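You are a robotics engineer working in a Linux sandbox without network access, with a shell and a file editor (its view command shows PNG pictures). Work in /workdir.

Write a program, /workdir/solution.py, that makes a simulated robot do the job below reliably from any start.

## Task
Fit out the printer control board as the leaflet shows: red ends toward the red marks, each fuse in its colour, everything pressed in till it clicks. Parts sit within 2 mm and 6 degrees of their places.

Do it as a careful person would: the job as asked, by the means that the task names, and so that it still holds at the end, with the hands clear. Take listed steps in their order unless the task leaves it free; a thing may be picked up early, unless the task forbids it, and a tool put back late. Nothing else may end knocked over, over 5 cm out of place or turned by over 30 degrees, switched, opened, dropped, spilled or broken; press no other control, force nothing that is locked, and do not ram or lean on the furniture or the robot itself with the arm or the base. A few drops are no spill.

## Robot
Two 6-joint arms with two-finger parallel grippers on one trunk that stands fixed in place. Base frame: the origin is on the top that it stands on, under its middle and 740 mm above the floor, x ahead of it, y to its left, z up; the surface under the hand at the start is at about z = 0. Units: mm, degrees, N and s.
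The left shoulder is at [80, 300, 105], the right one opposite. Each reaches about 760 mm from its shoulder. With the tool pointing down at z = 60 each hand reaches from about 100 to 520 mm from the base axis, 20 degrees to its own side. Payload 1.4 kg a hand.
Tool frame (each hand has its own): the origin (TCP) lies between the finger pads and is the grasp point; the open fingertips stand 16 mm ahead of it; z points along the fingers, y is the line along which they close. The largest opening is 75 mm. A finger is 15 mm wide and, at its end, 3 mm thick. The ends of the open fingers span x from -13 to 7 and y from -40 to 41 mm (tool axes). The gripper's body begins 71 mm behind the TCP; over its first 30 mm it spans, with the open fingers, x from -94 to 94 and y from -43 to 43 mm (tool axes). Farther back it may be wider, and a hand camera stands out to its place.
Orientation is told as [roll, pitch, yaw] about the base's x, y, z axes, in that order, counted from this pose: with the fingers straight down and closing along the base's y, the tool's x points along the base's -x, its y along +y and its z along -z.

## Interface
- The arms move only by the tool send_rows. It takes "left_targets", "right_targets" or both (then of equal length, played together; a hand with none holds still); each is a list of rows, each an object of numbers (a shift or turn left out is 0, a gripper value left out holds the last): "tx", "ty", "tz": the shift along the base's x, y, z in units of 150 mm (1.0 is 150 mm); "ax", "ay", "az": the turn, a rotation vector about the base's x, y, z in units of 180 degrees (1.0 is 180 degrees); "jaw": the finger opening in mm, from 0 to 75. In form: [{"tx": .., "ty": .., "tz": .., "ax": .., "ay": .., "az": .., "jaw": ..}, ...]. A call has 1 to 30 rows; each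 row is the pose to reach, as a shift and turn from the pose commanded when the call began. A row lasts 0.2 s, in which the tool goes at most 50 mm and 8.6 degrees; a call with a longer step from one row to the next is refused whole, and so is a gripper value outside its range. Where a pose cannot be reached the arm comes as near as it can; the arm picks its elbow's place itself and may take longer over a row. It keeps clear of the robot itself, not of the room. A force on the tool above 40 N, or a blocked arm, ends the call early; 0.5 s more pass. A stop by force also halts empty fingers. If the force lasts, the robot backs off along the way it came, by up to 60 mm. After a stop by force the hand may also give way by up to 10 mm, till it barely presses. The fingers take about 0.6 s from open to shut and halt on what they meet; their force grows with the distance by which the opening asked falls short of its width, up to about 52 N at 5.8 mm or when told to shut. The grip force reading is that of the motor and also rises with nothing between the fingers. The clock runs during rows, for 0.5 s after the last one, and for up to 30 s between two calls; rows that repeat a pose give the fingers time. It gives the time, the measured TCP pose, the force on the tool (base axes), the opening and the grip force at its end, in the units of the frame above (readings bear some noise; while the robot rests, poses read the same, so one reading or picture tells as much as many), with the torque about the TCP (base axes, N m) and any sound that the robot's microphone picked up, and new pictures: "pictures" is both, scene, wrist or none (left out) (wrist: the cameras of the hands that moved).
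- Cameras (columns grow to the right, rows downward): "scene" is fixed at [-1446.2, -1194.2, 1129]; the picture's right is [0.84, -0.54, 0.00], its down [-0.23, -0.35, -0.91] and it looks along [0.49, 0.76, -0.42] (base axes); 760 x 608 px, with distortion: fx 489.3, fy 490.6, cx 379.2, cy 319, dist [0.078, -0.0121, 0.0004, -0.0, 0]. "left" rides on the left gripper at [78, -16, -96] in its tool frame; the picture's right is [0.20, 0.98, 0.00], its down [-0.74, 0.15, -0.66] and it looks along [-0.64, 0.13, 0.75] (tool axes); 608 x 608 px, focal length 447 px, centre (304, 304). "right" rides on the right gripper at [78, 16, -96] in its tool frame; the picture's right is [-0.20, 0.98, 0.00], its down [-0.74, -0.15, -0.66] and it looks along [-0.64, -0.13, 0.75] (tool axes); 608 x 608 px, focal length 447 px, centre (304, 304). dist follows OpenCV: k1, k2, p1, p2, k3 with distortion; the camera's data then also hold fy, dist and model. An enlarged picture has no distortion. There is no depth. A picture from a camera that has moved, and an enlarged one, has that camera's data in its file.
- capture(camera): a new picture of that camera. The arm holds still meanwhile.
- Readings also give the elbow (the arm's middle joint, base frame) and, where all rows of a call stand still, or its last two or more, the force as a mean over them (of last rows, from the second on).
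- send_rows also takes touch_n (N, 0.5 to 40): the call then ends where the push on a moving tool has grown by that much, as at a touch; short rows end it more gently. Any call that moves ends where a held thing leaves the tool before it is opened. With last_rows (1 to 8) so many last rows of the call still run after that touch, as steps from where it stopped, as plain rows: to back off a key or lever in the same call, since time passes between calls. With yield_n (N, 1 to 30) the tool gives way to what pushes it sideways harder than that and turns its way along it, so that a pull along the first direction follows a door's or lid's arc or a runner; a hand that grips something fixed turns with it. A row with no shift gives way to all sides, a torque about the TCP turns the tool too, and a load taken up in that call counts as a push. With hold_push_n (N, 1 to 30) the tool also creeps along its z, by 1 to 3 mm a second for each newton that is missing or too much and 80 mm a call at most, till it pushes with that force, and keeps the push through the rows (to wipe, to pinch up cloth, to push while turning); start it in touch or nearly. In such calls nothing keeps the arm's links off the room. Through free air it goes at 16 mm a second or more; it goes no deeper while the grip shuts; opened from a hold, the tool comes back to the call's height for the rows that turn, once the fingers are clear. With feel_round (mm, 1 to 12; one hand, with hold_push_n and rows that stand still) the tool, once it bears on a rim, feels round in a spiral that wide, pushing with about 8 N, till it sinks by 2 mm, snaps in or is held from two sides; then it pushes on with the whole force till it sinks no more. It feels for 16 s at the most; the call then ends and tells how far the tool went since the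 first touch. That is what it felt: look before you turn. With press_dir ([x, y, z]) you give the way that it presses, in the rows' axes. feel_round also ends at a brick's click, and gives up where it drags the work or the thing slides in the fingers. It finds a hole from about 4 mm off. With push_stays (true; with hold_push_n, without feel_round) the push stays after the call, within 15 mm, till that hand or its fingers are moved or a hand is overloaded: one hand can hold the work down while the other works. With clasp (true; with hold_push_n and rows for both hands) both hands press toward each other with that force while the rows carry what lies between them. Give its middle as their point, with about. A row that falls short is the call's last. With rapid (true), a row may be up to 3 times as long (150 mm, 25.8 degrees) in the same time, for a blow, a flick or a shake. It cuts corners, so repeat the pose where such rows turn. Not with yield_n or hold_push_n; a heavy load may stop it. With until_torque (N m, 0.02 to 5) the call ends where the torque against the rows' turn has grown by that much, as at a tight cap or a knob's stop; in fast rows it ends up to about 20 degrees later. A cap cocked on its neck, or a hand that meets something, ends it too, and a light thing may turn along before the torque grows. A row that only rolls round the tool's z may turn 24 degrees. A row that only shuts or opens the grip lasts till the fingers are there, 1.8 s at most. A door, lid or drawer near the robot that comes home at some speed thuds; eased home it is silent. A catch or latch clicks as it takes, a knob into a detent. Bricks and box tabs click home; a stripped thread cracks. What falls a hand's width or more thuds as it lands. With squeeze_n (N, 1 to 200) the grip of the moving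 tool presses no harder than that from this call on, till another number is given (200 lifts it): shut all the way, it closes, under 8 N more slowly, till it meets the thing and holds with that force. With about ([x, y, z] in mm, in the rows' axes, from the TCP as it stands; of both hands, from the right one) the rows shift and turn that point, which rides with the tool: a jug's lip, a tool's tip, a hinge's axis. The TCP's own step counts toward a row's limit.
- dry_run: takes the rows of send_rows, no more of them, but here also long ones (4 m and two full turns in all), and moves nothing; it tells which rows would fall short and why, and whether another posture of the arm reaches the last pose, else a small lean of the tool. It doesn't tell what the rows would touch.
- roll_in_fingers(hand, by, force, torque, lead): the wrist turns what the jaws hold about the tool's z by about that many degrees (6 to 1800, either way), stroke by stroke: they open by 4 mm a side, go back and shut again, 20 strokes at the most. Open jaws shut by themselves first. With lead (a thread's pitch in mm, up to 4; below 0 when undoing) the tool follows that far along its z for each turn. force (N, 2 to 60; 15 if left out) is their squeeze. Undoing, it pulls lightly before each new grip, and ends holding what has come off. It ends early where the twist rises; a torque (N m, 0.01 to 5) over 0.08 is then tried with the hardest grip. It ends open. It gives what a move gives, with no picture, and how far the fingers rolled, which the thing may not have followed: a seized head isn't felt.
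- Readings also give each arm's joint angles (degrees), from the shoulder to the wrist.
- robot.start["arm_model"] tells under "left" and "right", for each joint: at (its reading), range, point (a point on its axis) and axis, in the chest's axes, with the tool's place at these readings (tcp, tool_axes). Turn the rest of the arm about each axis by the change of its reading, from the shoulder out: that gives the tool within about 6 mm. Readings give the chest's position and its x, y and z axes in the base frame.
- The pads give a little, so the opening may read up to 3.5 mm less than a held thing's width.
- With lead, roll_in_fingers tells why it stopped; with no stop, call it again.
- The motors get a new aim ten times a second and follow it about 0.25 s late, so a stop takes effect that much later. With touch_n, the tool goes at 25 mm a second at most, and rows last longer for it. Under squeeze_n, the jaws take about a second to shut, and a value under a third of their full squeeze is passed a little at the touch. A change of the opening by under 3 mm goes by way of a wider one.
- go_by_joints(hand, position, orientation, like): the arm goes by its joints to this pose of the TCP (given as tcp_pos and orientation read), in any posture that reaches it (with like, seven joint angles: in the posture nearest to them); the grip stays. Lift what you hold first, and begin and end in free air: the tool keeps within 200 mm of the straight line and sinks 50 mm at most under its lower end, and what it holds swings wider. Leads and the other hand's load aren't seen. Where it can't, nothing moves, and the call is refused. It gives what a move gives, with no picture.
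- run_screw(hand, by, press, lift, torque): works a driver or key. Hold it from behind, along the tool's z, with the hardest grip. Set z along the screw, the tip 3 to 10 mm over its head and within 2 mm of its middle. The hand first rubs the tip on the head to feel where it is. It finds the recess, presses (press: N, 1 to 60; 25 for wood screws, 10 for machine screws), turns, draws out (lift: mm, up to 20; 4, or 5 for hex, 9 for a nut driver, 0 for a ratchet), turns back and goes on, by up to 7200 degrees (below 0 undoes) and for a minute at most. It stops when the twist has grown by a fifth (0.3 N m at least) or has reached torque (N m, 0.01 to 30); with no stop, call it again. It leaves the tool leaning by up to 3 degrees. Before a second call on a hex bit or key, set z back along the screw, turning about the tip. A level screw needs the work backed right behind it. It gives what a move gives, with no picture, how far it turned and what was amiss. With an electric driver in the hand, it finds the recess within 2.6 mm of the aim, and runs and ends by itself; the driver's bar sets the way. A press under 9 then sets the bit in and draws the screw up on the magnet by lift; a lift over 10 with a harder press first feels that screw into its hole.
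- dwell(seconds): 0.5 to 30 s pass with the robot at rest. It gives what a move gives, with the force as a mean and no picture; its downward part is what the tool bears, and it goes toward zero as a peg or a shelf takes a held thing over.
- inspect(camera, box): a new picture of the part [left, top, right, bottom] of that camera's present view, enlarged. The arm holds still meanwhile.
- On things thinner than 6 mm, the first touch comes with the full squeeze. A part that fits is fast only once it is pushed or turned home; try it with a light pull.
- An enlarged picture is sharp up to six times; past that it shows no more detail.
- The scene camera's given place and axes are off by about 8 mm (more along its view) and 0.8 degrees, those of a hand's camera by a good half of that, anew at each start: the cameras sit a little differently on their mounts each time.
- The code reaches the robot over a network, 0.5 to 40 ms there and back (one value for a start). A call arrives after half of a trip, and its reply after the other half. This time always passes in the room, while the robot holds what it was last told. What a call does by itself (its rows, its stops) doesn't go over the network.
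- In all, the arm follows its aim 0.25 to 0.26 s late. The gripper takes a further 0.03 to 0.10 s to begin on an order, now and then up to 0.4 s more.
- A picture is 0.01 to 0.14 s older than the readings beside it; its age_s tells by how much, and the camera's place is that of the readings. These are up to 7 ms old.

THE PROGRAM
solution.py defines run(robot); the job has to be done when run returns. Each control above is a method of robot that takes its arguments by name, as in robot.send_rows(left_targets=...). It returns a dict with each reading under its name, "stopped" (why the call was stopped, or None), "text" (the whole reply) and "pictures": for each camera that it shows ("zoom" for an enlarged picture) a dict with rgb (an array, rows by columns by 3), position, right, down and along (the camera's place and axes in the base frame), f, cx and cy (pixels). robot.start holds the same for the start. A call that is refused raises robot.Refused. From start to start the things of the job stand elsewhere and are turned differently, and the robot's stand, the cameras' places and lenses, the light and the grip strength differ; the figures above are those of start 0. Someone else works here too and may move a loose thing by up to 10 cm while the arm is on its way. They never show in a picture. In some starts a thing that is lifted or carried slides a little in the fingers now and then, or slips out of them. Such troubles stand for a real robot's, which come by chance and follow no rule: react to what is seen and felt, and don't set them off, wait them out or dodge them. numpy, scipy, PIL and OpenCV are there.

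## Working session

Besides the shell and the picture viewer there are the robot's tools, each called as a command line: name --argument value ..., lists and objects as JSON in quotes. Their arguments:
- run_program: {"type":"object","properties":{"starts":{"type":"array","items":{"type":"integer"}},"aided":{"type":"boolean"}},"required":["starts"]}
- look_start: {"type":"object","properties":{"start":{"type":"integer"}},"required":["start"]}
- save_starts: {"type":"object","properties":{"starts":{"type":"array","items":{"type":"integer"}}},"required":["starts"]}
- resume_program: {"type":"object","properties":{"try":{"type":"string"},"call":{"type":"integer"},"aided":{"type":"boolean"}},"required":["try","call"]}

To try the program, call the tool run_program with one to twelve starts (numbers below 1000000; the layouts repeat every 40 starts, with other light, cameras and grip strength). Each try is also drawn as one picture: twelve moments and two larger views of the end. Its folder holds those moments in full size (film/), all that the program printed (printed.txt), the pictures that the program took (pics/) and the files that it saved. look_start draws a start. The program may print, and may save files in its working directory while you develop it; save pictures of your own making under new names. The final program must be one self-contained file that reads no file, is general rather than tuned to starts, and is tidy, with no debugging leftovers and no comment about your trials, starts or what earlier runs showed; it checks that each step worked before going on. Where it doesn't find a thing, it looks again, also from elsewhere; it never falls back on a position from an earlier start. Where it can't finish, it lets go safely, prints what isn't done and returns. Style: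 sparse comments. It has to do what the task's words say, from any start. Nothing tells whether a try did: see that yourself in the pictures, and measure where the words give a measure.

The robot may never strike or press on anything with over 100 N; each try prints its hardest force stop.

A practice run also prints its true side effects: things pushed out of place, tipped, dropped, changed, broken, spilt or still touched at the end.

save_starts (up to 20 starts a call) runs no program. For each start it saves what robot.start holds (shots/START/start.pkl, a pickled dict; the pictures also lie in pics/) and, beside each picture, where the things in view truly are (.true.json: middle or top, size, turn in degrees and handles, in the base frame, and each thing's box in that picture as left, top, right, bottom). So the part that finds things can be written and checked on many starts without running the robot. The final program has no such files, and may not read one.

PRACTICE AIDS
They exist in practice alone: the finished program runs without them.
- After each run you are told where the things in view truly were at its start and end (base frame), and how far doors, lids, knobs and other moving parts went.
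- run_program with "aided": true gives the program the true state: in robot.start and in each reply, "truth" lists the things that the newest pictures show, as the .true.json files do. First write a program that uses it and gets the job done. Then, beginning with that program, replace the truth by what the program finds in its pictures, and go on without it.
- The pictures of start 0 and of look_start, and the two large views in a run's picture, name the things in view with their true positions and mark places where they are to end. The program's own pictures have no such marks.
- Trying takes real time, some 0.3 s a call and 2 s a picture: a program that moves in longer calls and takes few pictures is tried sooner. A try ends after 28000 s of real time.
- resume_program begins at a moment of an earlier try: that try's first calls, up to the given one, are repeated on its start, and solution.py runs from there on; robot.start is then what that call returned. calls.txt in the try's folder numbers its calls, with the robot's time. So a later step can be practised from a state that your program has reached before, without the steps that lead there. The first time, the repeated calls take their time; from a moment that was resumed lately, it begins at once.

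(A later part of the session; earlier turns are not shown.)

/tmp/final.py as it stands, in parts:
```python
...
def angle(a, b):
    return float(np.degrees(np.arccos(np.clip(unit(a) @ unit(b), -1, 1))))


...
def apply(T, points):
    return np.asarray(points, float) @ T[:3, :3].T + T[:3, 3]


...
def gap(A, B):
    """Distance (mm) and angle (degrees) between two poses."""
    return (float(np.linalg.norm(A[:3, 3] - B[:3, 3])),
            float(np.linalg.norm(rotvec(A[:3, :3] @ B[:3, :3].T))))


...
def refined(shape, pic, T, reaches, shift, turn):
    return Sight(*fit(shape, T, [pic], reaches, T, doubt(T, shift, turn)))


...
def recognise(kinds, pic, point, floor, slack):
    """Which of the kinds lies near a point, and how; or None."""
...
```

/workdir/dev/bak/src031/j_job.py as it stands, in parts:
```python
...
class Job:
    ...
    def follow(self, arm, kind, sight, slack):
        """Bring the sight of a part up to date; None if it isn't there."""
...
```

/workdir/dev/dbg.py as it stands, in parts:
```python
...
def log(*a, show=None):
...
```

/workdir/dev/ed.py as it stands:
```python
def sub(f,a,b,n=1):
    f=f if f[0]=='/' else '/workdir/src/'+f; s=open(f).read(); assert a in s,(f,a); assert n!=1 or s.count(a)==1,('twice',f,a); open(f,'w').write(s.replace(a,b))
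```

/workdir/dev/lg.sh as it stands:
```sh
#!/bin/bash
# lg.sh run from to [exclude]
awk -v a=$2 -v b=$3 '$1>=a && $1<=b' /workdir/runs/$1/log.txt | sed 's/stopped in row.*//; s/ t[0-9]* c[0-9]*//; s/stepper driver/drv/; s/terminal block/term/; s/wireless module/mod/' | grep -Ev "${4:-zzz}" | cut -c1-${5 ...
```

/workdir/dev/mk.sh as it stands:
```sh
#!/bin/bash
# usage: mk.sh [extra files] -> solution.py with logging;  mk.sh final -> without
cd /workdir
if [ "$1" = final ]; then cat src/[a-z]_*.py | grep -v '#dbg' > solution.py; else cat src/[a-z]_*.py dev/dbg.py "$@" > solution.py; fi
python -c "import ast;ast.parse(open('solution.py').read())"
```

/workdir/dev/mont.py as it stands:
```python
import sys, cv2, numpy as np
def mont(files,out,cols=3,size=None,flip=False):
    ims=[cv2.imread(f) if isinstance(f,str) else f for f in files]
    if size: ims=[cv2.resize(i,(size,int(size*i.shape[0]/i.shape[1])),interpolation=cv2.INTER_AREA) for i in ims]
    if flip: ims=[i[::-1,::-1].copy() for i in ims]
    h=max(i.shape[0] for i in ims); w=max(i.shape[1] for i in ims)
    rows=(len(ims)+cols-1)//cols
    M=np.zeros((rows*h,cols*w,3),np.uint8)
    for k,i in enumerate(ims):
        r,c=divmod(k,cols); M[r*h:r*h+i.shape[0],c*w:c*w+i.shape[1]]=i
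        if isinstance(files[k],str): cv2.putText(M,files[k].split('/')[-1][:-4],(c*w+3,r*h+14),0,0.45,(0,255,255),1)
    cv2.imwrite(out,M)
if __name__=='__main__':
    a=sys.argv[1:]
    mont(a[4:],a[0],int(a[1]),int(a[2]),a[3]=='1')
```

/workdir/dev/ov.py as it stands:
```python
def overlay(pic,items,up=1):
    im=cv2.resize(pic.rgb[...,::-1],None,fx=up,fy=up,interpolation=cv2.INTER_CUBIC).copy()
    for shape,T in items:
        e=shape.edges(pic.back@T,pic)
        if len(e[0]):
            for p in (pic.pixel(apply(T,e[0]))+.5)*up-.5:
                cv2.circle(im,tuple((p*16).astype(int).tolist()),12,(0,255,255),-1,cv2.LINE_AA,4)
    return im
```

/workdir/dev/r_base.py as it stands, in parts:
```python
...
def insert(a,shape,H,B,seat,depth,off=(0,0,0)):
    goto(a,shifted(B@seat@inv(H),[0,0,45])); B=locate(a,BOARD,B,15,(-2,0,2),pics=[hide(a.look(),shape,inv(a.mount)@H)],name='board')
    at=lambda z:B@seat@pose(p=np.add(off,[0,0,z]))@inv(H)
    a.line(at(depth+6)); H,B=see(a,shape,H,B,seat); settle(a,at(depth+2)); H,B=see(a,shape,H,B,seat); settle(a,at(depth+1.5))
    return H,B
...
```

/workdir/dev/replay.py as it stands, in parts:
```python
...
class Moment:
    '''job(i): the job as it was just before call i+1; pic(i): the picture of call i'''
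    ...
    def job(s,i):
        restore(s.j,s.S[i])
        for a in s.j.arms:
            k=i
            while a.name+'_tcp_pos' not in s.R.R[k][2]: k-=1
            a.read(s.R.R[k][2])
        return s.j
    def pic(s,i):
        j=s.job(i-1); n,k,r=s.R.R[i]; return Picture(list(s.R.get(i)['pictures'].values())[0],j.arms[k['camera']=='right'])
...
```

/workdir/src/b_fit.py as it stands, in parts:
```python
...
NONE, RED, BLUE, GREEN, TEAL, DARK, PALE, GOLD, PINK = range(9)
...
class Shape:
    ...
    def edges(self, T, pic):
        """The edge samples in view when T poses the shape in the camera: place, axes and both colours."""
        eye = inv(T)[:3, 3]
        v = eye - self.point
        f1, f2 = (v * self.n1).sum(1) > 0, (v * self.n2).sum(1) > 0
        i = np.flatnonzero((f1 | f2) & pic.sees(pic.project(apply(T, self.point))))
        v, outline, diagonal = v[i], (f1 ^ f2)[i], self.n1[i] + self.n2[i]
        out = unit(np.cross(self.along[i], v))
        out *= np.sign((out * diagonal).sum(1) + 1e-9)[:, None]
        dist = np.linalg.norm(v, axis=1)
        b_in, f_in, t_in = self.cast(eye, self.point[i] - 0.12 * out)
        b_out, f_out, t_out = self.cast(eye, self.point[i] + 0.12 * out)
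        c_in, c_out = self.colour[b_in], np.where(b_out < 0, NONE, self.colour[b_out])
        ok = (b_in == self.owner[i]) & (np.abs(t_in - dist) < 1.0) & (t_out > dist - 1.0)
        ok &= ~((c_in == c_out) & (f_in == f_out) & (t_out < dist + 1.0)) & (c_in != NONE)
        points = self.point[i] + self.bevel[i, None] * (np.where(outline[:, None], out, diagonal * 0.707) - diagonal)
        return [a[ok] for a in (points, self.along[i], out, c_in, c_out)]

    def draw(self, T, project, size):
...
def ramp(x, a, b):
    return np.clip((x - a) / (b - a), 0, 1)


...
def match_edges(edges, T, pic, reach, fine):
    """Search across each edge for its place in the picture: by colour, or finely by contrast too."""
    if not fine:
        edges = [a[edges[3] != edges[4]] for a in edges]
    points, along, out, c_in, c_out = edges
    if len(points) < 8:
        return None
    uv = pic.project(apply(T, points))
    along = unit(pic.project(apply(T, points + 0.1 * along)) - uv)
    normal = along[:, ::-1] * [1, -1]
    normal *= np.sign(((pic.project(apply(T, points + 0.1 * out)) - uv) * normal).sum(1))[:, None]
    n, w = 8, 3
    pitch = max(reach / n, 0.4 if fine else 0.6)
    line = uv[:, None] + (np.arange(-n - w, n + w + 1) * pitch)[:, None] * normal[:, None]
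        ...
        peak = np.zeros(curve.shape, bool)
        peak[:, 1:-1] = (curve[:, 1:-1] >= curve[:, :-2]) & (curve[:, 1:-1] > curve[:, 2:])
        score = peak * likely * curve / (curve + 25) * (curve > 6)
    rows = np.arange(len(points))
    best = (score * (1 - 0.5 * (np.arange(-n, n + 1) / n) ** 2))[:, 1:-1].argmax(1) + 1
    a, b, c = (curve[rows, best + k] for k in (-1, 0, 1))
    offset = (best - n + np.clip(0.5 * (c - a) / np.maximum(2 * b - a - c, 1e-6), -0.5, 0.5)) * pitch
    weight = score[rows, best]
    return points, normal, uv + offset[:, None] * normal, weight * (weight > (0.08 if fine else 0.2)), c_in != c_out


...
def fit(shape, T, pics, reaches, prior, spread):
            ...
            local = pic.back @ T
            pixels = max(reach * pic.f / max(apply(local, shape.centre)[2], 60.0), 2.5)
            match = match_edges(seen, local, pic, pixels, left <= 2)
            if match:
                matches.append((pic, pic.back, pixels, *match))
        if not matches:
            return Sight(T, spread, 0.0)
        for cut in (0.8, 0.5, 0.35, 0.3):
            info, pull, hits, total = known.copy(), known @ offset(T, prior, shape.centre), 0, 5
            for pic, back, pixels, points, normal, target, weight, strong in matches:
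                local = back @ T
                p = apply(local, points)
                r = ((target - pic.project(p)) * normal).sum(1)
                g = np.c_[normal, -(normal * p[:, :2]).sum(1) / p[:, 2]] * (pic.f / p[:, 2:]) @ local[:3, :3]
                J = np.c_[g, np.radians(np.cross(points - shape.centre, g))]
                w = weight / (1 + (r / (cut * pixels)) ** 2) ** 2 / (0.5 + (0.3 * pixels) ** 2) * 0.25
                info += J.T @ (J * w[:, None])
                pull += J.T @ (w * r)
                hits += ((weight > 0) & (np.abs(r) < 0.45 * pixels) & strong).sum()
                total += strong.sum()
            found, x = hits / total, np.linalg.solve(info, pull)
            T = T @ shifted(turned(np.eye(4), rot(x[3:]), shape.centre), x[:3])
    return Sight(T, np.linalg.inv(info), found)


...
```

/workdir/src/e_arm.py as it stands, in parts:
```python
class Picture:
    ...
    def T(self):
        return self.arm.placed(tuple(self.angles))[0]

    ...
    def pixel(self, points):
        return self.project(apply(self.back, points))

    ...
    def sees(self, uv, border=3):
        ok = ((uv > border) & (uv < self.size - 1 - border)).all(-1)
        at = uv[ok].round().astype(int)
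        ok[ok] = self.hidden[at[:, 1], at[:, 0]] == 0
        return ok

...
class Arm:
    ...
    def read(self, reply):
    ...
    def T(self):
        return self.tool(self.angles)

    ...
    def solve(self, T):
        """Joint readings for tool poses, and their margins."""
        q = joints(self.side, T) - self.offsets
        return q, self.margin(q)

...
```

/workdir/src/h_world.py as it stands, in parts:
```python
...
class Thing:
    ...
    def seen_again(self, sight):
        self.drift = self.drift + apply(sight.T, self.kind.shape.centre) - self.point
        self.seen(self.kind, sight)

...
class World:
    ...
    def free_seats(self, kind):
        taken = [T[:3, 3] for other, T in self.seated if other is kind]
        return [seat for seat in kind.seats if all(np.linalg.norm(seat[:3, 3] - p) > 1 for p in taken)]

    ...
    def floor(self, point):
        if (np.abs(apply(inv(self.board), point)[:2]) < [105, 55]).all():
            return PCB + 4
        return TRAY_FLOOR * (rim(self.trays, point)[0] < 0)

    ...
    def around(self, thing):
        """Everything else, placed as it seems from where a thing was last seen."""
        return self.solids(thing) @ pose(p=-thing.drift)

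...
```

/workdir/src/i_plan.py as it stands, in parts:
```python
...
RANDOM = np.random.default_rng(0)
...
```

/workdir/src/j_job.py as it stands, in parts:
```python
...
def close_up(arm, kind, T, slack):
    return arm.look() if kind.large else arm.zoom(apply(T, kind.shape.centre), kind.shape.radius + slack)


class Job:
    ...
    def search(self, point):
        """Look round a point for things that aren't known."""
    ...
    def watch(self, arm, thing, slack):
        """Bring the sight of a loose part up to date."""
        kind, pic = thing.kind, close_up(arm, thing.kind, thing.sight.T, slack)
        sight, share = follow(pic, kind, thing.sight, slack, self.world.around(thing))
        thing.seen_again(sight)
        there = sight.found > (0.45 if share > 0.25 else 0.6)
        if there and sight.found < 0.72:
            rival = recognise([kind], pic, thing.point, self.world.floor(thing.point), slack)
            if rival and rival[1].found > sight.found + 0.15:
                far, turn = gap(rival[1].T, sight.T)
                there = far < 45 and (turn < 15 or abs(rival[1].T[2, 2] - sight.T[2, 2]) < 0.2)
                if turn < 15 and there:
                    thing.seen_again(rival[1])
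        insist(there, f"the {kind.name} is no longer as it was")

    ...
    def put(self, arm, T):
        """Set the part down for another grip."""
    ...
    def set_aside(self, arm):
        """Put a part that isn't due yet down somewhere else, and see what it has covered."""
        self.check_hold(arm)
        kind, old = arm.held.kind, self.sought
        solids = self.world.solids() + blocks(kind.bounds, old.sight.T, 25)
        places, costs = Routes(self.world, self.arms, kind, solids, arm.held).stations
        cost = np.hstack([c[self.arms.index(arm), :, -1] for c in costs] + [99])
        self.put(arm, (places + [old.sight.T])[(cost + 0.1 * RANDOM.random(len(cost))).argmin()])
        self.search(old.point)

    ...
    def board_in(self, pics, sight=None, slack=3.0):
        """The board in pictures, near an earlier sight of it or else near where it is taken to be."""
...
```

View /tmp/m.png

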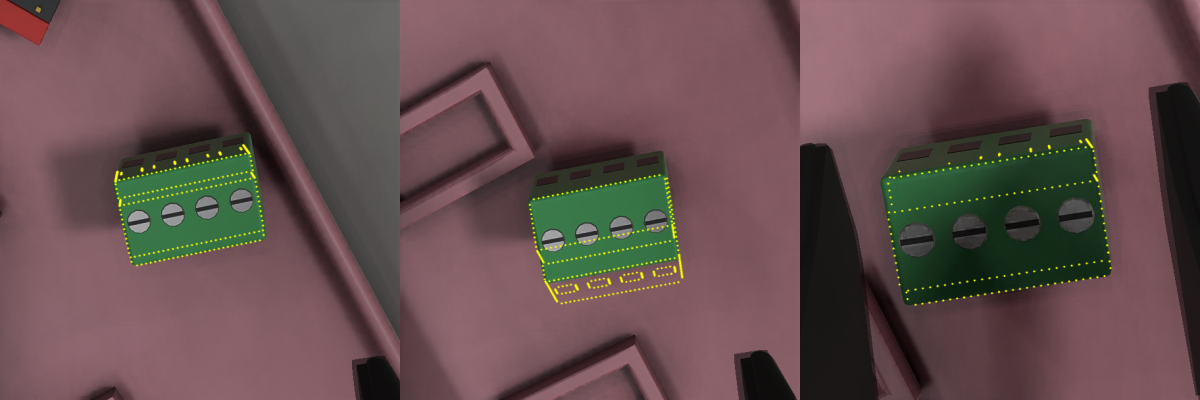

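```bash
cd /workdir; cat dev/t_rec.py; grep -n "edges(" src/*.py dev/dbg.py dev/replay.py | cut -c1-140; dev/lg.sh 047_start338 74 110 'tray |cand|recog' 120 | head -14;  grep -h calibrated runs/04[4567]_*/log.txt | sed 's/^[0-9]* t[0-9]* c[0-9]* calibrated //' | awk -F'[][]' '{print $6, "|", $8}' | awk '{m=0; if ($1*$1>2.2 || $11*$11>2.2) print}' | head -20
```

```text
from replay import *
import time
only=sys.argv[2] if sys.argv[2:] else ''
for d in sorted(glob.glob('/workdir/runs/'+sys.argv[1])):
    m=Moment(os.path.basename(d))
    for l in open(d+'/log.txt'):
        g=re.match(r'(\d+) t\d+ c\d+ recognise \[(.*?)\] (None|\((.*) ([\d.]+)\))',l)
        if not g or only not in l or 'bridge' in l or g[3]=='None': continue
        i=int(g[1]); 
        if m.R.R[i-1][0]=='inspect': i-=1
        point=np.array(g[2].split(),float); pic=m.pic(i); j=m.job(int(g[1]))
        kinds=[k for k in j.kinds if k.name==g[4]]
        r=recognise(kinds,pic,point,j.world.floor(point),13)
        print(os.path.basename(d),i,g[4],g[5],'->',r and '%.2f'%r[1].found, r and r[1].T[2,:3].round(2), r and round(heading(r[1].T)),flush=True)
src/b_fit.py:48:    def edges(self, T, pic):
src/b_fit.py:115:def match_edges(edges, T, pic, reach, fine):
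src/b_fit.py:173:            edges = [shape.edges(pic.back @ T, pic) for pic in pics]
src/b_fit.py:178:            match = match_edges(seen, local, pic, pixels, left <= 2)
src/e_arm.py:70:        points = apply(T, shape.edges(self.back @ T, self)[0])
dev/dbg.py:16:        im = pic.rgb[..., ::-1].copy(); e = shape.edges(pic.back @ T, pic)
dev/replay.py:44:    im=pic.rgb[...,::-1].copy(); e=shape.edges(pic.back@T,pic); im[pic.hidden>0]//=2
74 view right [38.2 16.7 85.8 59.2 68.3 11.7] [318.6 52.1 14.2] -91.58 0.93
74 calibrated [318.1 13.9] -94.18 [1.3 1.4 2.1 0.6 1. 0.8 0.7 1.5 0.5 1.8 1.6 0.6] [ 2.4 0.3 -0.8 -1.4 -0.8 0.1 0.1 -0.1
-1.5 0.2 -3.6 5.2 -0.6 2.6 0.2 0.4 0.7 | -1.1 0.2 -0.2 0.3 1.4 1.4 0. 0.1 -0.5
-2.3 0.1 0.5 3.7 0.6 -0.9 0.4 0. -0.1 |  1.2 0.2 -0.1 0.1 -1. -1.4 -0. 0.2 -0.3
 1.1 -0.3 0.3 -1.4 -0.1 -3.3 0.1 -0.2 -0.2 | -1.5 0.7 0.8 1.5 -0.1 -2.7 -0.1 0. -0.1
 1. -0. -0.5 -3.1 0.2 -1.7 0.1 -0.2 -0.1 | -2.1 0.2 0.6 0.6 -0.5 0.5 0.3 0.1 -1. 
 2.7 -0.6 0. -2.1 2.2 1.5 0.1 -0.1 0.4 | -1.8 1. -0.6 4.1 1.5 -2.7 0.4 -0. 0.1
-1.8 0.6 -0. 1.1 -0.7 -2.1 -0.1 -0.2 0.7 |  0.2 0.1 0. -0.8 0.4 1.5 -0.1 0.2 -0.4
-3.1 0.2 -0.6 -0.8 -0.3 -1.1 0.2 0.1 0.2 |  4.7 0.2 1.4 3.6 1.5 4. 0.2 1. -0.1
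 1.3 0.4 -0.9 -1. -0.2 -1. 0.1 -0. 0.4 | -2. 1.5 -0.2 4.1 1.4 1.7 -0.2 0.1 0.5
-1.5 0.2 0.5 2.8 1. -0.6 0.1 -0.2 -0.3 | -0. 0.7 -0.1 0.7 0.1 0.2 0. 0.2 -0.4
-1.5 0.4 0.6 3.9 0.5 -1.4 -0. 0.2 0.  |  1.5 0.3 0.2 0.6 0.4 -1.8 0.2 0.3 0.4
-2.1 0.2 0.5 3.7 0.6 -0.8 0.2 0. 0.2 |  1. 0. 0.3 -0. -1.2 -2.7 0.2 0.2 0.3
 1.2 -0.1 -0.6 -3.1 0.3 -1. -0. -0.1 0.4 | -2.1 0.1 0.8 0.6 -0.5 0.3 0.1 0.1 -0.8
 2.8 -0.4 -0.1 -2.1 2.2 0.8 0.2 -0.1 0.3 | -1.8 0.8 0.1 3.7 1.5 -2.2 -0.2 -0.5 -0.5
-1.9 0.7 -0. 1.1 -0.6 -2.2 -0.3 -0.5 0.4 |  0.2 0.2 0. -0.7 0.4 1.5 0.1 0.1 -0.4
 0.4 -0. -0.3 -0.6 0.2 1.3 0.4 -0. 0.  | -1.6 0.1 0.5 0.9 -0.8 -0.6 -0.2 0.2 0.2
-0.2 0.3 -0.6 -3.8 -1.8 -2.3 -0.3 -0.3 -0.1 | -1.5 0. -0. -2.1 -1.3 -0.7 0.1 0.3 0.2
-1.9 0.3 0.6 4.2 0. -1.8 0. -0.1 -0.4 |  1.5 0.3 -0.2 0.5 1.7 -1.8 0.2 0.1 -0.3
 1. 0.4 -0.1 -3.2 -0.3 3.6 -0. -0.2 -0.2 | -2.9 0.1 -0.1 0.8 -0.6 -0.9 0.3 0.1 -0.2
 1.9 -0.1 0.2 -2.7 1.7 -1.4 -0.2 -0.2 -0.2 | -0.7 0.5 -0.6 1.3 1.3 -2.3 0.1 -0.1 -0.2
 1.9 0.1 -0. -2.6 1.6 -1.5 -0.2 -0.2 -0.  | -0.8 0.4 -0.5 1.2 1.4 -2.2 0. -0.2 -0.1
```

```bash
cd /workdir; cp -r src dev/bak/src048; cat > dev/t_found.py <<'EOF'
# t_found.py GLOB out : recognise and follow on the recorded pictures
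import sys; sys.path.insert(0,'/workdir/dev')
from replay import *
os.chdir('/tmp'); log=lambda *a,**k:None
import lib; lib.log=log
out={}
for d in sorted(glob.glob('/workdir/runs/'+sys.argv[1])):
    name=os.path.basename(d); m=Moment(name)
    for l in open(d+'/log.txt'):
        g=re.match(r'(\d+) t\d+ c\d+ recognise \[(.*?)\] \((.*) ([\d.]+)\)',l)
        if g and 'bridge' not in l:
            i=int(g[1])
            if m.R.R[i-1][0]=='inspect': i-=1
            point=np.array(g[2].split(),float); pic=m.pic(i); j=m.job(int(g[1]))
            k0=[k for k in j.kinds if k.name==g[3]][0]
            kinds=[k for k in j.kinds if k.colour==k0.colour or (k0.name[0]=='s' and k.colour==RED)]
            r=recognise(kinds,pic,point,j.world.floor(point),13)
            out[name,i,'rec']=r and (r[0].name,r[1].T,r[1].found)
        g=re.match(r'(\d+) t\d+ c\d+ confirm ',l)
        if g:
            i=int(g[1]); pic=m.pic(i); j=m.j; kind,seat=j.world.seated[-1]
            b=j.board_in([pic],None,3); T=b.T@seat
            s=refined(kind.shape,pic,T,kind.reaches[2:],1.0,2)
            out[name,i,'conf']=(kind.name,s.T,s.found,b.found)
            for k2 in j.kinds[:-1]:
                for s2 in j.world.free_seats(k2):
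                    T2=b.T@s2
                    if pic.sees(pic.pixel(apply(T2,k2.shape.corners.reshape(-1,3)))).all():
                        s=refined(k2.shape,pic,T2,k2.reaches[2:],1.0,2); out[name,i,'empty',k2.name,s2[0,3]]=(k2.name,s.T,s.found,gap(s.T,T2))
pickle.dump(out,open(sys.argv[2],'wb'))
EOF
export OMP_NUM_THREADS=1; time (python dev/t_found.py '046_*' /tmp/old46.pkl & python dev/t_found.py '047_*' /tmp/old47.pkl; wait)
```

```text
real	6m42.213s
user	12m7.099s
sys	0m7.644s
```

```bash
cd /workdir; cat > /tmp/e.py <<'EOF'
import sys; sys.path.insert(0,'/workdir/dev')
from ed import sub
sub('b_fit.py','''place, axes and both colours."""''','''place, axes, both colours and worth."""''')
sub('b_fit.py','''        return [a[ok] for a in (points, self.along[i], out, c_in, c_out)]
''','''        rows = np.arange(len(i))  # a face seen at a glancing angle mirrors its surroundings
        facing = np.maximum(np.abs(v[rows, f_in]), np.abs(v[rows, f_out]) * (b_out >= 0)) / dist
        worth = (0.15 + 0.85 * ramp(facing, 0.2, 0.45)) * (c_in != c_out)
        return [a[ok] for a in (points, self.along[i], out, c_in, c_out, worth)]
''')
sub('b_fit.py','''    points, along, out, c_in, c_out = edges
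''','''    points, along, out, c_in, c_out, worth = edges
''')
sub('b_fit.py','''weight * (weight > (0.08 if fine else 0.2)), c_in != c_out
''','''weight * (weight > (0.08 if fine else 0.2)), worth
''')
sub('b_fit.py','''target, weight, strong in matches:''','''target, weight, worth in matches:''')
sub('b_fit.py','''                hits += ((weight > 0) & (np.abs(r) < 0.45 * pixels) & strong).sum()
                total += strong.sum()
''','''                hits += worth[(weight > 0) & (np.abs(r) < 0.45 * pixels)].sum()
                total += worth.sum()
''')
EOF
python /tmp/e.py; export OMP_NUM_THREADS=1; time (python dev/t_found.py '046_*' /tmp/new46.pkl & python dev/t_found.py '047_*' /tmp/new47.pkl; wait)
cat > dev/t_found2.py <<'EOF'
from lib import *
old={**pickle.load(open('/tmp/old46.pkl','rb')),**pickle.load(open('/tmp/old47.pkl','rb'))}
new={**pickle.load(open('/tmp/new46.pkl','rb')),**pickle.load(open('/tmp/new47.pkl','rb'))}
for what in ('rec','conf','empty'):
    for kind in ('stepper driver','blue fuse','red fuse','terminal block','wireless module','fan bridge'):
        ks=[k for k in old if k[2]==what and old[k] and old[k][0]==kind and new.get(k)]
        if ks: print(what,kind,len(ks),np.percentile([old[k][2] for k in ks],(0,10,50,90,100)),np.percentile([new[k][2] for k in ks],(0,10,50,90,100)))
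ks=[k for k in old if k[2]=='conf']
print('board',np.percentile([old[k][3] for k in ks],(0,10,50,90,100)),np.percentile([new[k][3] for k in ks],(0,10,50,90,100)))
for k in old:
    if k[2]=='rec':
        a,b=old[k],new[k]
        if not a or not b or a[0]!=b[0] or angle(a[1][2,:3]*[1,1,1],b[1][2,:3])>8 and angle(a[1][2,:3]*[-1,-1,1],b[1][2,:3])>8 or 8<gap(a[1],b[1])[1]<170:
            print(k,a and (a[0],a[1][2,:3],round(a[2],2)),b and (b[0],b[1][2,:3],round(b[2],2)))
EOF
cd dev; python t_found2.py
```

```text
rec stepper driver 135 [0.56 0.82 0.91 0.96 0.98] [0.56 0.85 0.92 0.97 0.98]
rec blue fuse 37 [0.55 0.72 0.84 0.9  0.94] [0.55 0.71 0.83 0.89 0.93]
rec red fuse 42 [0.48 0.72 0.81 0.86 0.88] [0.58 0.67 0.82 0.87 0.93]
rec terminal block 62 [0.76 0.88 0.94 0.97 0.99] [0.87 0.89 0.94 0.98 0.98]
rec wireless module 41 [0.49 0.75 0.87 0.92 0.96] [0.47 0.77 0.88 0.94 0.96]
conf stepper driver 120 [0.5  0.62 0.82 0.86 0.95] [0.5  0.68 0.84 0.88 0.95]
conf blue fuse 25 [0.42 0.49 0.65 0.73 0.79] [0.46 0.5  0.67 0.74 0.79]
conf red fuse 24 [0.48 0.54 0.64 0.71 0.73] [0.48 0.57 0.65 0.73 0.75]
conf terminal block 47 [0.56 0.66 0.73 0.8  0.86] [0.58 0.67 0.74 0.84 0.89]
conf wireless module 23 [0.53 0.58 0.68 0.87 0.94] [0.53 0.61 0.71 0.87 0.94]
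conf fan bridge 23 [0.84 0.88 0.92 0.96 0.98] [0.84 0.88 0.92 0.96 0.98]
empty stepper driver 89 [0.08 0.17 0.29 0.37 0.44] [0.08 0.18 0.26 0.37 0.46]
empty blue fuse 3 [0.06 0.09 0.22 0.22 0.22] [0.06 0.08 0.18 0.21 0.22]
empty red fuse 26 [0.04 0.11 0.21 0.39 0.71] [0.05 0.09 0.15 0.36 0.79]
empty terminal block 6 [0.09 0.1  0.12 0.19 0.22] [0.09 0.1  0.12 0.19 0.22]
empty wireless module 4 [0.12 0.13 0.17 0.22 0.23] [0.12 0.13 0.17 0.22 0.23]
board [0.75 0.85 0.92 0.96 0.99] [0.75 0.86 0.93 0.96 0.99]
('046_start293', 355, 'rec') ('red fuse', array([-1.  , -0.01,  0.05]), np.float64(0.79)) ('red fuse', array([ 0.29, -0.27,  0.92]), np.float64(0.69))
('046_start308', 96, 'rec') ('red fuse', array([-1.  , -0.02, -0.03]), np.float64(0.72)) ('red fuse', array([-0.58,  0.61,  0.54]), np.float64(0.67))
('046_start313', 101, 'rec') ('blue fuse', array([-1.  , -0.02,  0.01]), np.float64(0.71)) ('blue fuse', array([-0.66, -0.29,  0.69]), np.float64(0.72))
('046_start319', 97, 'rec') ('blue fuse', array([-1.  , -0.01,  0.03]), np.float64(0.74)) ('blue fuse', array([-0.6 , -0.53,  0.6 ]), np.float64(0.68))
('047_start328', 225, 'rec') ('red fuse', array([-0.32,  0.68,  0.66]), np.float64(0.48)) ('red fuse', array([-0.58, -0.6 ,  0.55]), np.float64(0.59))
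('047_start328', 227, 'rec') ('red fuse', array([-0.02, -0.75,  0.66]), np.float64(0.65)) ('red fuse', array([-0.01, -0.02,  1.  ]), np.float64(0.65))
('047_start330', 94, 'rec') ('red fuse', array([-1.  ,  0.01,  0.01]), np.float64(0.76)) ('red fuse', array([-0.62, -0.24,  0.75]), np.float64(0.66))
real	6m26.507s
user	11m28.321s
sys	0m6.967s
```

```bash
cd /workdir; cat > /tmp/t.py <<'EOF'
import glob,re
for d in sorted(glob.glob('/workdir/runs/04[1-7]_*')):
    try: L=open(d+'/log.txt').read().split('\n')
    except: continue
    for n,l in enumerate(L):
        if 'is no longer as it was' in l:
            f=re.search(r'follow (.*?) \[(.*?)\] ([\d.]+) (-?[\d.]+)',L[n-1])
            if f and float(f[3])>0.2:
                prev=[x for x in L[:n] if ('identified' in x and f[1] in x) or ' put ' in x or 'PICK' in x or 'follow' in x][-3:-1]
                pk=[x for x in L[:n] if ' PICK ' in x or ' DRAG ' in x][-1]
                nf=sum('follow' in x for x in L[L.index(pk):n])
                nx=[x for x in L[n:n+25] if 'identified' in x and f[1] in x][:1]
                print(d[14:],l.split()[0],f[1][:8],f[3],f[4],'watch#',nf,re.search(r'\[.*?\]',pk)[0],'->',re.sub(r'.*identified ','',nx[0]).replace(f[1],'') if nx else None)
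EOF
python /tmp/t.py | tr -s ' ' | cut -c1-170
```

```text
041_start126 508 wireless 0.51 0.24 watch# 1 [179.9 0.1 6.9] -> [177.6 -1.5 7.4] ( [0. 0. 1.] 0.72 0.64)
041_start132 285 blue fus 0.34 0.06 watch# 2 [ 428.7 -330.1 2.4] -> [ 428.8 -330. 2.4] ( [-1. 0. 0.] 69.61 0.76)
041_start132 324 blue fus 0.30 0.41 watch# 2 [ 432.1 -352.4 2.2] -> [ 432.8 -352.4 2.4] ( [-1. -0. 0.1] 51.16 0.95)
041_start132 339 blue fus 0.32 0.36 watch# 2 [ 432.8 -352.4 2.4] -> [ 432.6 -351.9 2.4] ( [-1. -0. 0.1] 51.15 0.95)
041_start132 373 blue fus 0.28 0.20 watch# 1 [ 455.1 -354.4 2.2] -> [ 453.2 -356.9 2.9] ( [-1. -0. -0.] -81.82 0.82)
042_start147 626 fan brid 0.45 -0.31 watch# 3 [159.8 41.2 24.2] -> [161.2 -41.2 23.3] ( [0. 0. 1.] 89.93 0.96)
042_start150 430 fan brid 0.59 -0.12 watch# 2 [ 383.5 -282.9 37. ] -> [ 450.6 -237.1 30.8] ( [-0. 0. 1.] 34.00 0.90)
043_start191 323 blue fus 0.51 0.84 watch# 1 [299.1 -40.3 6.4] -> [299.1 -40.8 2.4] ( [-1. -0. 0.1] -19.25 0.76)
043_start194 511 wireless 0.24 0.20 watch# 1 [ 83.7 -37.6 9. ] -> [ 80.6 -40.4 7.4] ( [ 0. -0. 1.] -151.11 0.67)
043_start199 487 wireless 0.32 0.23 watch# 2 [532.7 -93.5 8.9] -> [532.5 -93.6 8.8] ( [ 0. -0.2 1. ] -37.43 0.75)
043_start199 505 wireless 0.58 -0.02 watch# 2 [532.5 -93.6 8.8] -> [532.8 -93.8 8.9] ( [ 0. -0.2 1. ] -37.36 0.74)
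043_start199 525 wireless 0.22 0.06 watch# 2 [532.8 -93.8 8.9] -> [532.7 -93.6 8.9] ( [ 0. -0.2 1. ] -37.55 0.74)
043_start199 561 wireless 0.32 -0.16 watch# 2 [532.7 -93.4 8.8] -> [532.5 -93.6 8.8] ( [ 0. -0.2 1. ] -37.40 0.74)
043_start199 581 wireless 0.37 0.19 watch# 2 [532.5 -93.6 8.8] -> [532.6 -93.6 8.8] ( [ 0. -0.2 1. ] -37.48 0.75)
043_start199 599 wireless 0.36 0.20 watch# 2 [532.6 -93.6 8.8] -> None
044_start234 365 red fuse 0.61 0.75 watch# 1 [ 58.5 -146.5 7.5] -> [ 60.6 -146.9 2.2] ( [-1. 0. 0.1] -18.29 0.87)
045_start254 387 blue fus 0.59 0.79 watch# 1 [ 214.7 -131. 7.7] -> [ 212.4 -133.1 2.7] ( [-1. -0.1 0.1] -10.46 0.89)
046_start284 459 wireless 0.23 0.27 watch# 1 [187.3 -84.4 13.4] -> [190.2 -83.2 11.7] ( [0. 0.9 0.5] -111.04 0.84)
047_start338 390 red fuse 0.34 0.35 watch# 2 [481.4 -99.7 2.3] -> [ 480.8 -100.8 2.5] ( [-1. -0. 0.1] -93.92 0.85)
047_start347 390 terminal 0.53 0.51 watch# 1 [ 254.3 -267.3 17.8] -> [ 255. -269.8 17.7] ( [ 0. -0. 1.] -18.29 0.96)
047_start347 403 terminal 0.51 0.51 watch# 1 [ 255. -269.8 17.7] -> [ 254.2 -269.2 17.6] ( [-0. 0. 1.] 161.73 0.96)
047_start347 441 terminal 0.50 0.45 watch# 1 [ 278. -268.9 17.7] -> [ 280.4 -266.4 22.5] ( [-0. 0. 1.] 163.69 0.95)
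047_start347 454 terminal 0.54 0.49 watch# 1 [ 280.4 -266.4 22.5] -> [ 278.2 -268.8 17.7] ( [ 0. -0. 1.] -16.33 0.96)
047_start347 493 terminal 0.63 0.32 watch# 2 [ 265. -247.8 17.6] -> [ 265.4 -247.7 17.6] ( [ 0. -0. 1.] -15.27 0.98)
047_start347 560 terminal 0.55 0.51 watch# 1 [ 266.6 -244.6 17.6] -> [ 265.8 -247.6 17.6] ( [-0. 0. 1.] 164.69 0.98)
```

```bash
cd /workdir; cat > /tmp/e.py <<'EOF'
import sys; sys.path.insert(0,'/workdir/dev')
from ed import sub
sub('b_fit.py','''                hits += worth[(weight > 0) & (np.abs(r) < 0.45 * pixels)].sum()
                total += worth.sum()
            found, x = hits / total, np.linalg.solve(info, pull)
''','''                hit = (weight > 0) & (np.abs(r) < 0.45 * pixels)
                hits, misses = hits + np.count_nonzero(worth[hit]), misses + worth[~hit].sum()
            found, x = hits / (hits + misses), np.linalg.solve(info, pull)
''')
sub('b_fit.py','''info, pull, hits, total = ''','''info, pull, hits, misses = ''')
EOF
python /tmp/e.py; export OMP_NUM_THREADS=1; time (python dev/t_found.py '046_*' /tmp/new46.pkl & python dev/t_found.py '047_*' /tmp/new47.pkl; wait); cd dev; python t_found2.py
```

```text
rec stepper driver 135 [0.56 0.82 0.91 0.96 0.98] [0.57 0.87 0.93 0.97 0.98]
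rec blue fuse 37 [0.55 0.72 0.84 0.9  0.94] [0.55 0.74 0.85 0.9  0.94]
rec red fuse 42 [0.48 0.72 0.81 0.86 0.88] [0.58 0.73 0.83 0.88 0.94]
rec terminal block 62 [0.76 0.88 0.94 0.97 0.99] [0.87 0.91 0.95 0.98 0.99]
rec wireless module 41 [0.49 0.75 0.87 0.92 0.96] [0.49 0.78 0.89 0.95 0.97]
conf stepper driver 120 [0.5  0.62 0.82 0.86 0.95] [0.5  0.7  0.84 0.89 0.95]
conf blue fuse 25 [0.42 0.49 0.65 0.73 0.79] [0.46 0.5  0.68 0.78 0.81]
conf red fuse 24 [0.48 0.54 0.64 0.71 0.73] [0.48 0.58 0.66 0.74 0.77]
conf terminal block 47 [0.56 0.66 0.73 0.8  0.86] [0.58 0.67 0.75 0.85 0.91]
conf wireless module 23 [0.53 0.58 0.68 0.87 0.94] [0.53 0.61 0.72 0.87 0.95]
conf fan bridge 23 [0.84 0.88 0.92 0.96 0.98] [0.84 0.88 0.92 0.96 0.98]
empty stepper driver 89 [0.08 0.17 0.29 0.37 0.44] [0.08 0.18 0.34 0.41 0.5 ]
empty blue fuse 3 [0.06 0.09 0.22 0.22 0.22] [0.06 0.09 0.22 0.26 0.28]
empty red fuse 26 [0.04 0.11 0.21 0.39 0.71] [0.05 0.13 0.26 0.43 0.79]
empty terminal block 6 [0.09 0.1  0.12 0.19 0.22] [0.09 0.1  0.13 0.19 0.22]
empty wireless module 4 [0.12 0.13 0.17 0.22 0.23] [0.12 0.13 0.17 0.22 0.23]
board [0.75 0.85 0.92 0.96 0.99] [0.75 0.86 0.93 0.96 0.99]
('046_start293', 358, 'rec') ('red fuse', array([-0.04,  0.27,  0.96]), np.float64(0.73)) ('red fuse', array([-1.  ,  0.02,  0.09]), np.float64(0.79))
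('046_start297', 162, 'rec') ('blue fuse', array([-0.62, -0.62,  0.48]), np.float64(0.67)) ('blue fuse', array([-1.  ,  0.01,  0.05]), np.float64(0.71))
('047_start328', 225, 'rec') ('red fuse', array([-0.32,  0.68,  0.66]), np.float64(0.48)) ('red fuse', array([-0.58, -0.6 ,  0.55]), np.float64(0.63))
('047_start328', 227, 'rec') ('red fuse', array([-0.02, -0.75,  0.66]), np.float64(0.65)) ('red fuse', array([-0.03, -0.99,  0.12]), np.float64(0.81))
real	5m9.418s
user	9m22.933s
sys	0m6.255s
```

```bash
cd /workdir; cat > /tmp/e.py <<'EOF'
import sys; sys.path.insert(0,'/workdir/dev')
from ed import sub
sub('j_job.py','''        kind, pic = thing.kind, close_up(arm, thing.kind, thing.sight.T, slack)
        sight, share = follow(pic, kind, thing.sight, slack, self.world.around(thing))
        thing.seen_again(sight)
        there = sight.found > (0.45 if share > 0.25 else 0.6)
''','''        kind = thing.kind
        for reach, enough in ((slack, 0.45), (2.5 * slack, 0.75)):
            pic = close_up(arm, kind, thing.sight.T, reach)
            sight, share = follow(pic, kind, thing.sight, reach, self.world.around(thing))
            there = sight.found > enough + 0.15 * (share < 0.25)
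            if there:
                break
        thing.seen_again(sight)
''')
sub('j_job.py','''        self.put(arm, (places + [old.sight.T])[(cost + 0.1 * RANDOM.random(len(cost))).argmin()])
''','''        cost += np.linspace(0, 1, len(cost)) + 0.1 * RANDOM.random(len(cost))
        self.put(arm, (places + [old.sight.T])[cost.argmin()])
''')
EOF
python /tmp/e.py; grep -n "def watch" -A 22 src/j_job.py; cat > /tmp/t.py <<'EOF'
import sys; sys.path.insert(0,'/workdir/dev')
from replay import *
os.chdir('/tmp')
M=Moment('047_start347')
for i in (390,403,441,454,493,560):
    pic=M.pic(i); j=M.j; th=[t for t in j.world.things if t.kind and t.kind.name.startswith('term')]
    th=min(th,key=lambda t:np.linalg.norm(t.point[:2]-[260,-260])); k=th.kind
    s,share=follow(pic,k,th.sight,14,j.world.around(th)); print(i,s.found,share)
M=Moment('047_start338')
for i,sl in ((390,10),(406,35),(420,35)):
    pic=M.pic(i); j=M.j; th=[t for t in j.world.things if t.kind and t.kind.name.startswith('red')][0]
    s,share=follow(pic,th.kind,th.sight,sl,j.world.around(th)); print(i,s.found,share,gap(s.T,th.sight.T))
EOF
OMP_NUM_THREADS=1 python /tmp/t.py
```

```text
228:    def watch(self, arm, thing, slack):
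229-        """Bring the sight of a loose part up to date."""
230-        kind = thing.kind
231-        for reach, enough in ((slack, 0.45), (2.5 * slack, 0.75)):
232-            pic = close_up(arm, kind, thing.sight.T, reach)
233-            sight, share = follow(pic, kind, thing.sight, reach, self.world.around(thing))
234-            there = sight.found > enough + 0.15 * (share < 0.25)
235-            if there:
236-                break
237-        thing.seen_again(sight)
238-        if there and sight.found < 0.72:
239-            rival = recognise([kind], pic, thing.point, self.world.floor(thing.point), slack)
240-            if rival and rival[1].found > sight.found + 0.15:
241-                far, turn = gap(rival[1].T, sight.T)
242-                there = far < 45 and (turn < 15 or abs(rival[1].T[2, 2] - sight.T[2, 2]) < 0.2)
243-                if turn < 15 and there:
244-                    thing.seen_again(rival[1])
245-        insist(there, f"the {kind.name} is no longer as it was")
246-
247-    def close_in(self, arm, thing, goal):
248-        """Bring the hand to just above a pose, which is told by its height and follows the sight of a part."""
249-        height = 26 if thing.kind.large else 14
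250-        insist(arm.solve(goal(14))[1] > 0, f"the {thing.kind.name} is out of reach with this grip")
390 0.7901936976852975 0.5146651
403 0.7282910416853955 0.5060743
441 0.7061433730639718 0.4521504
454 0.7695668119525856 0.48891488
493 0.8569249958948407 0.31397644
560 0.7847543845644291 0.50553024
390 0.9217391304347826 0.37444708 (6.467122897113009, 0.3107775344507205)
406 0.9465648854961832 0.99815166 (22.758393020123698, 4.1635386446930704)
420 0.9179834462001505 0.99830794 (22.054571341710144, 3.6284331631773044)
```

```bash
cd /workdir; dev/mk.sh; cp -r src dev/bak/src049; grep -c . solution.py; awk 'length>120' src/*.py | grep -v '#dbg'
```

```text
1875
```

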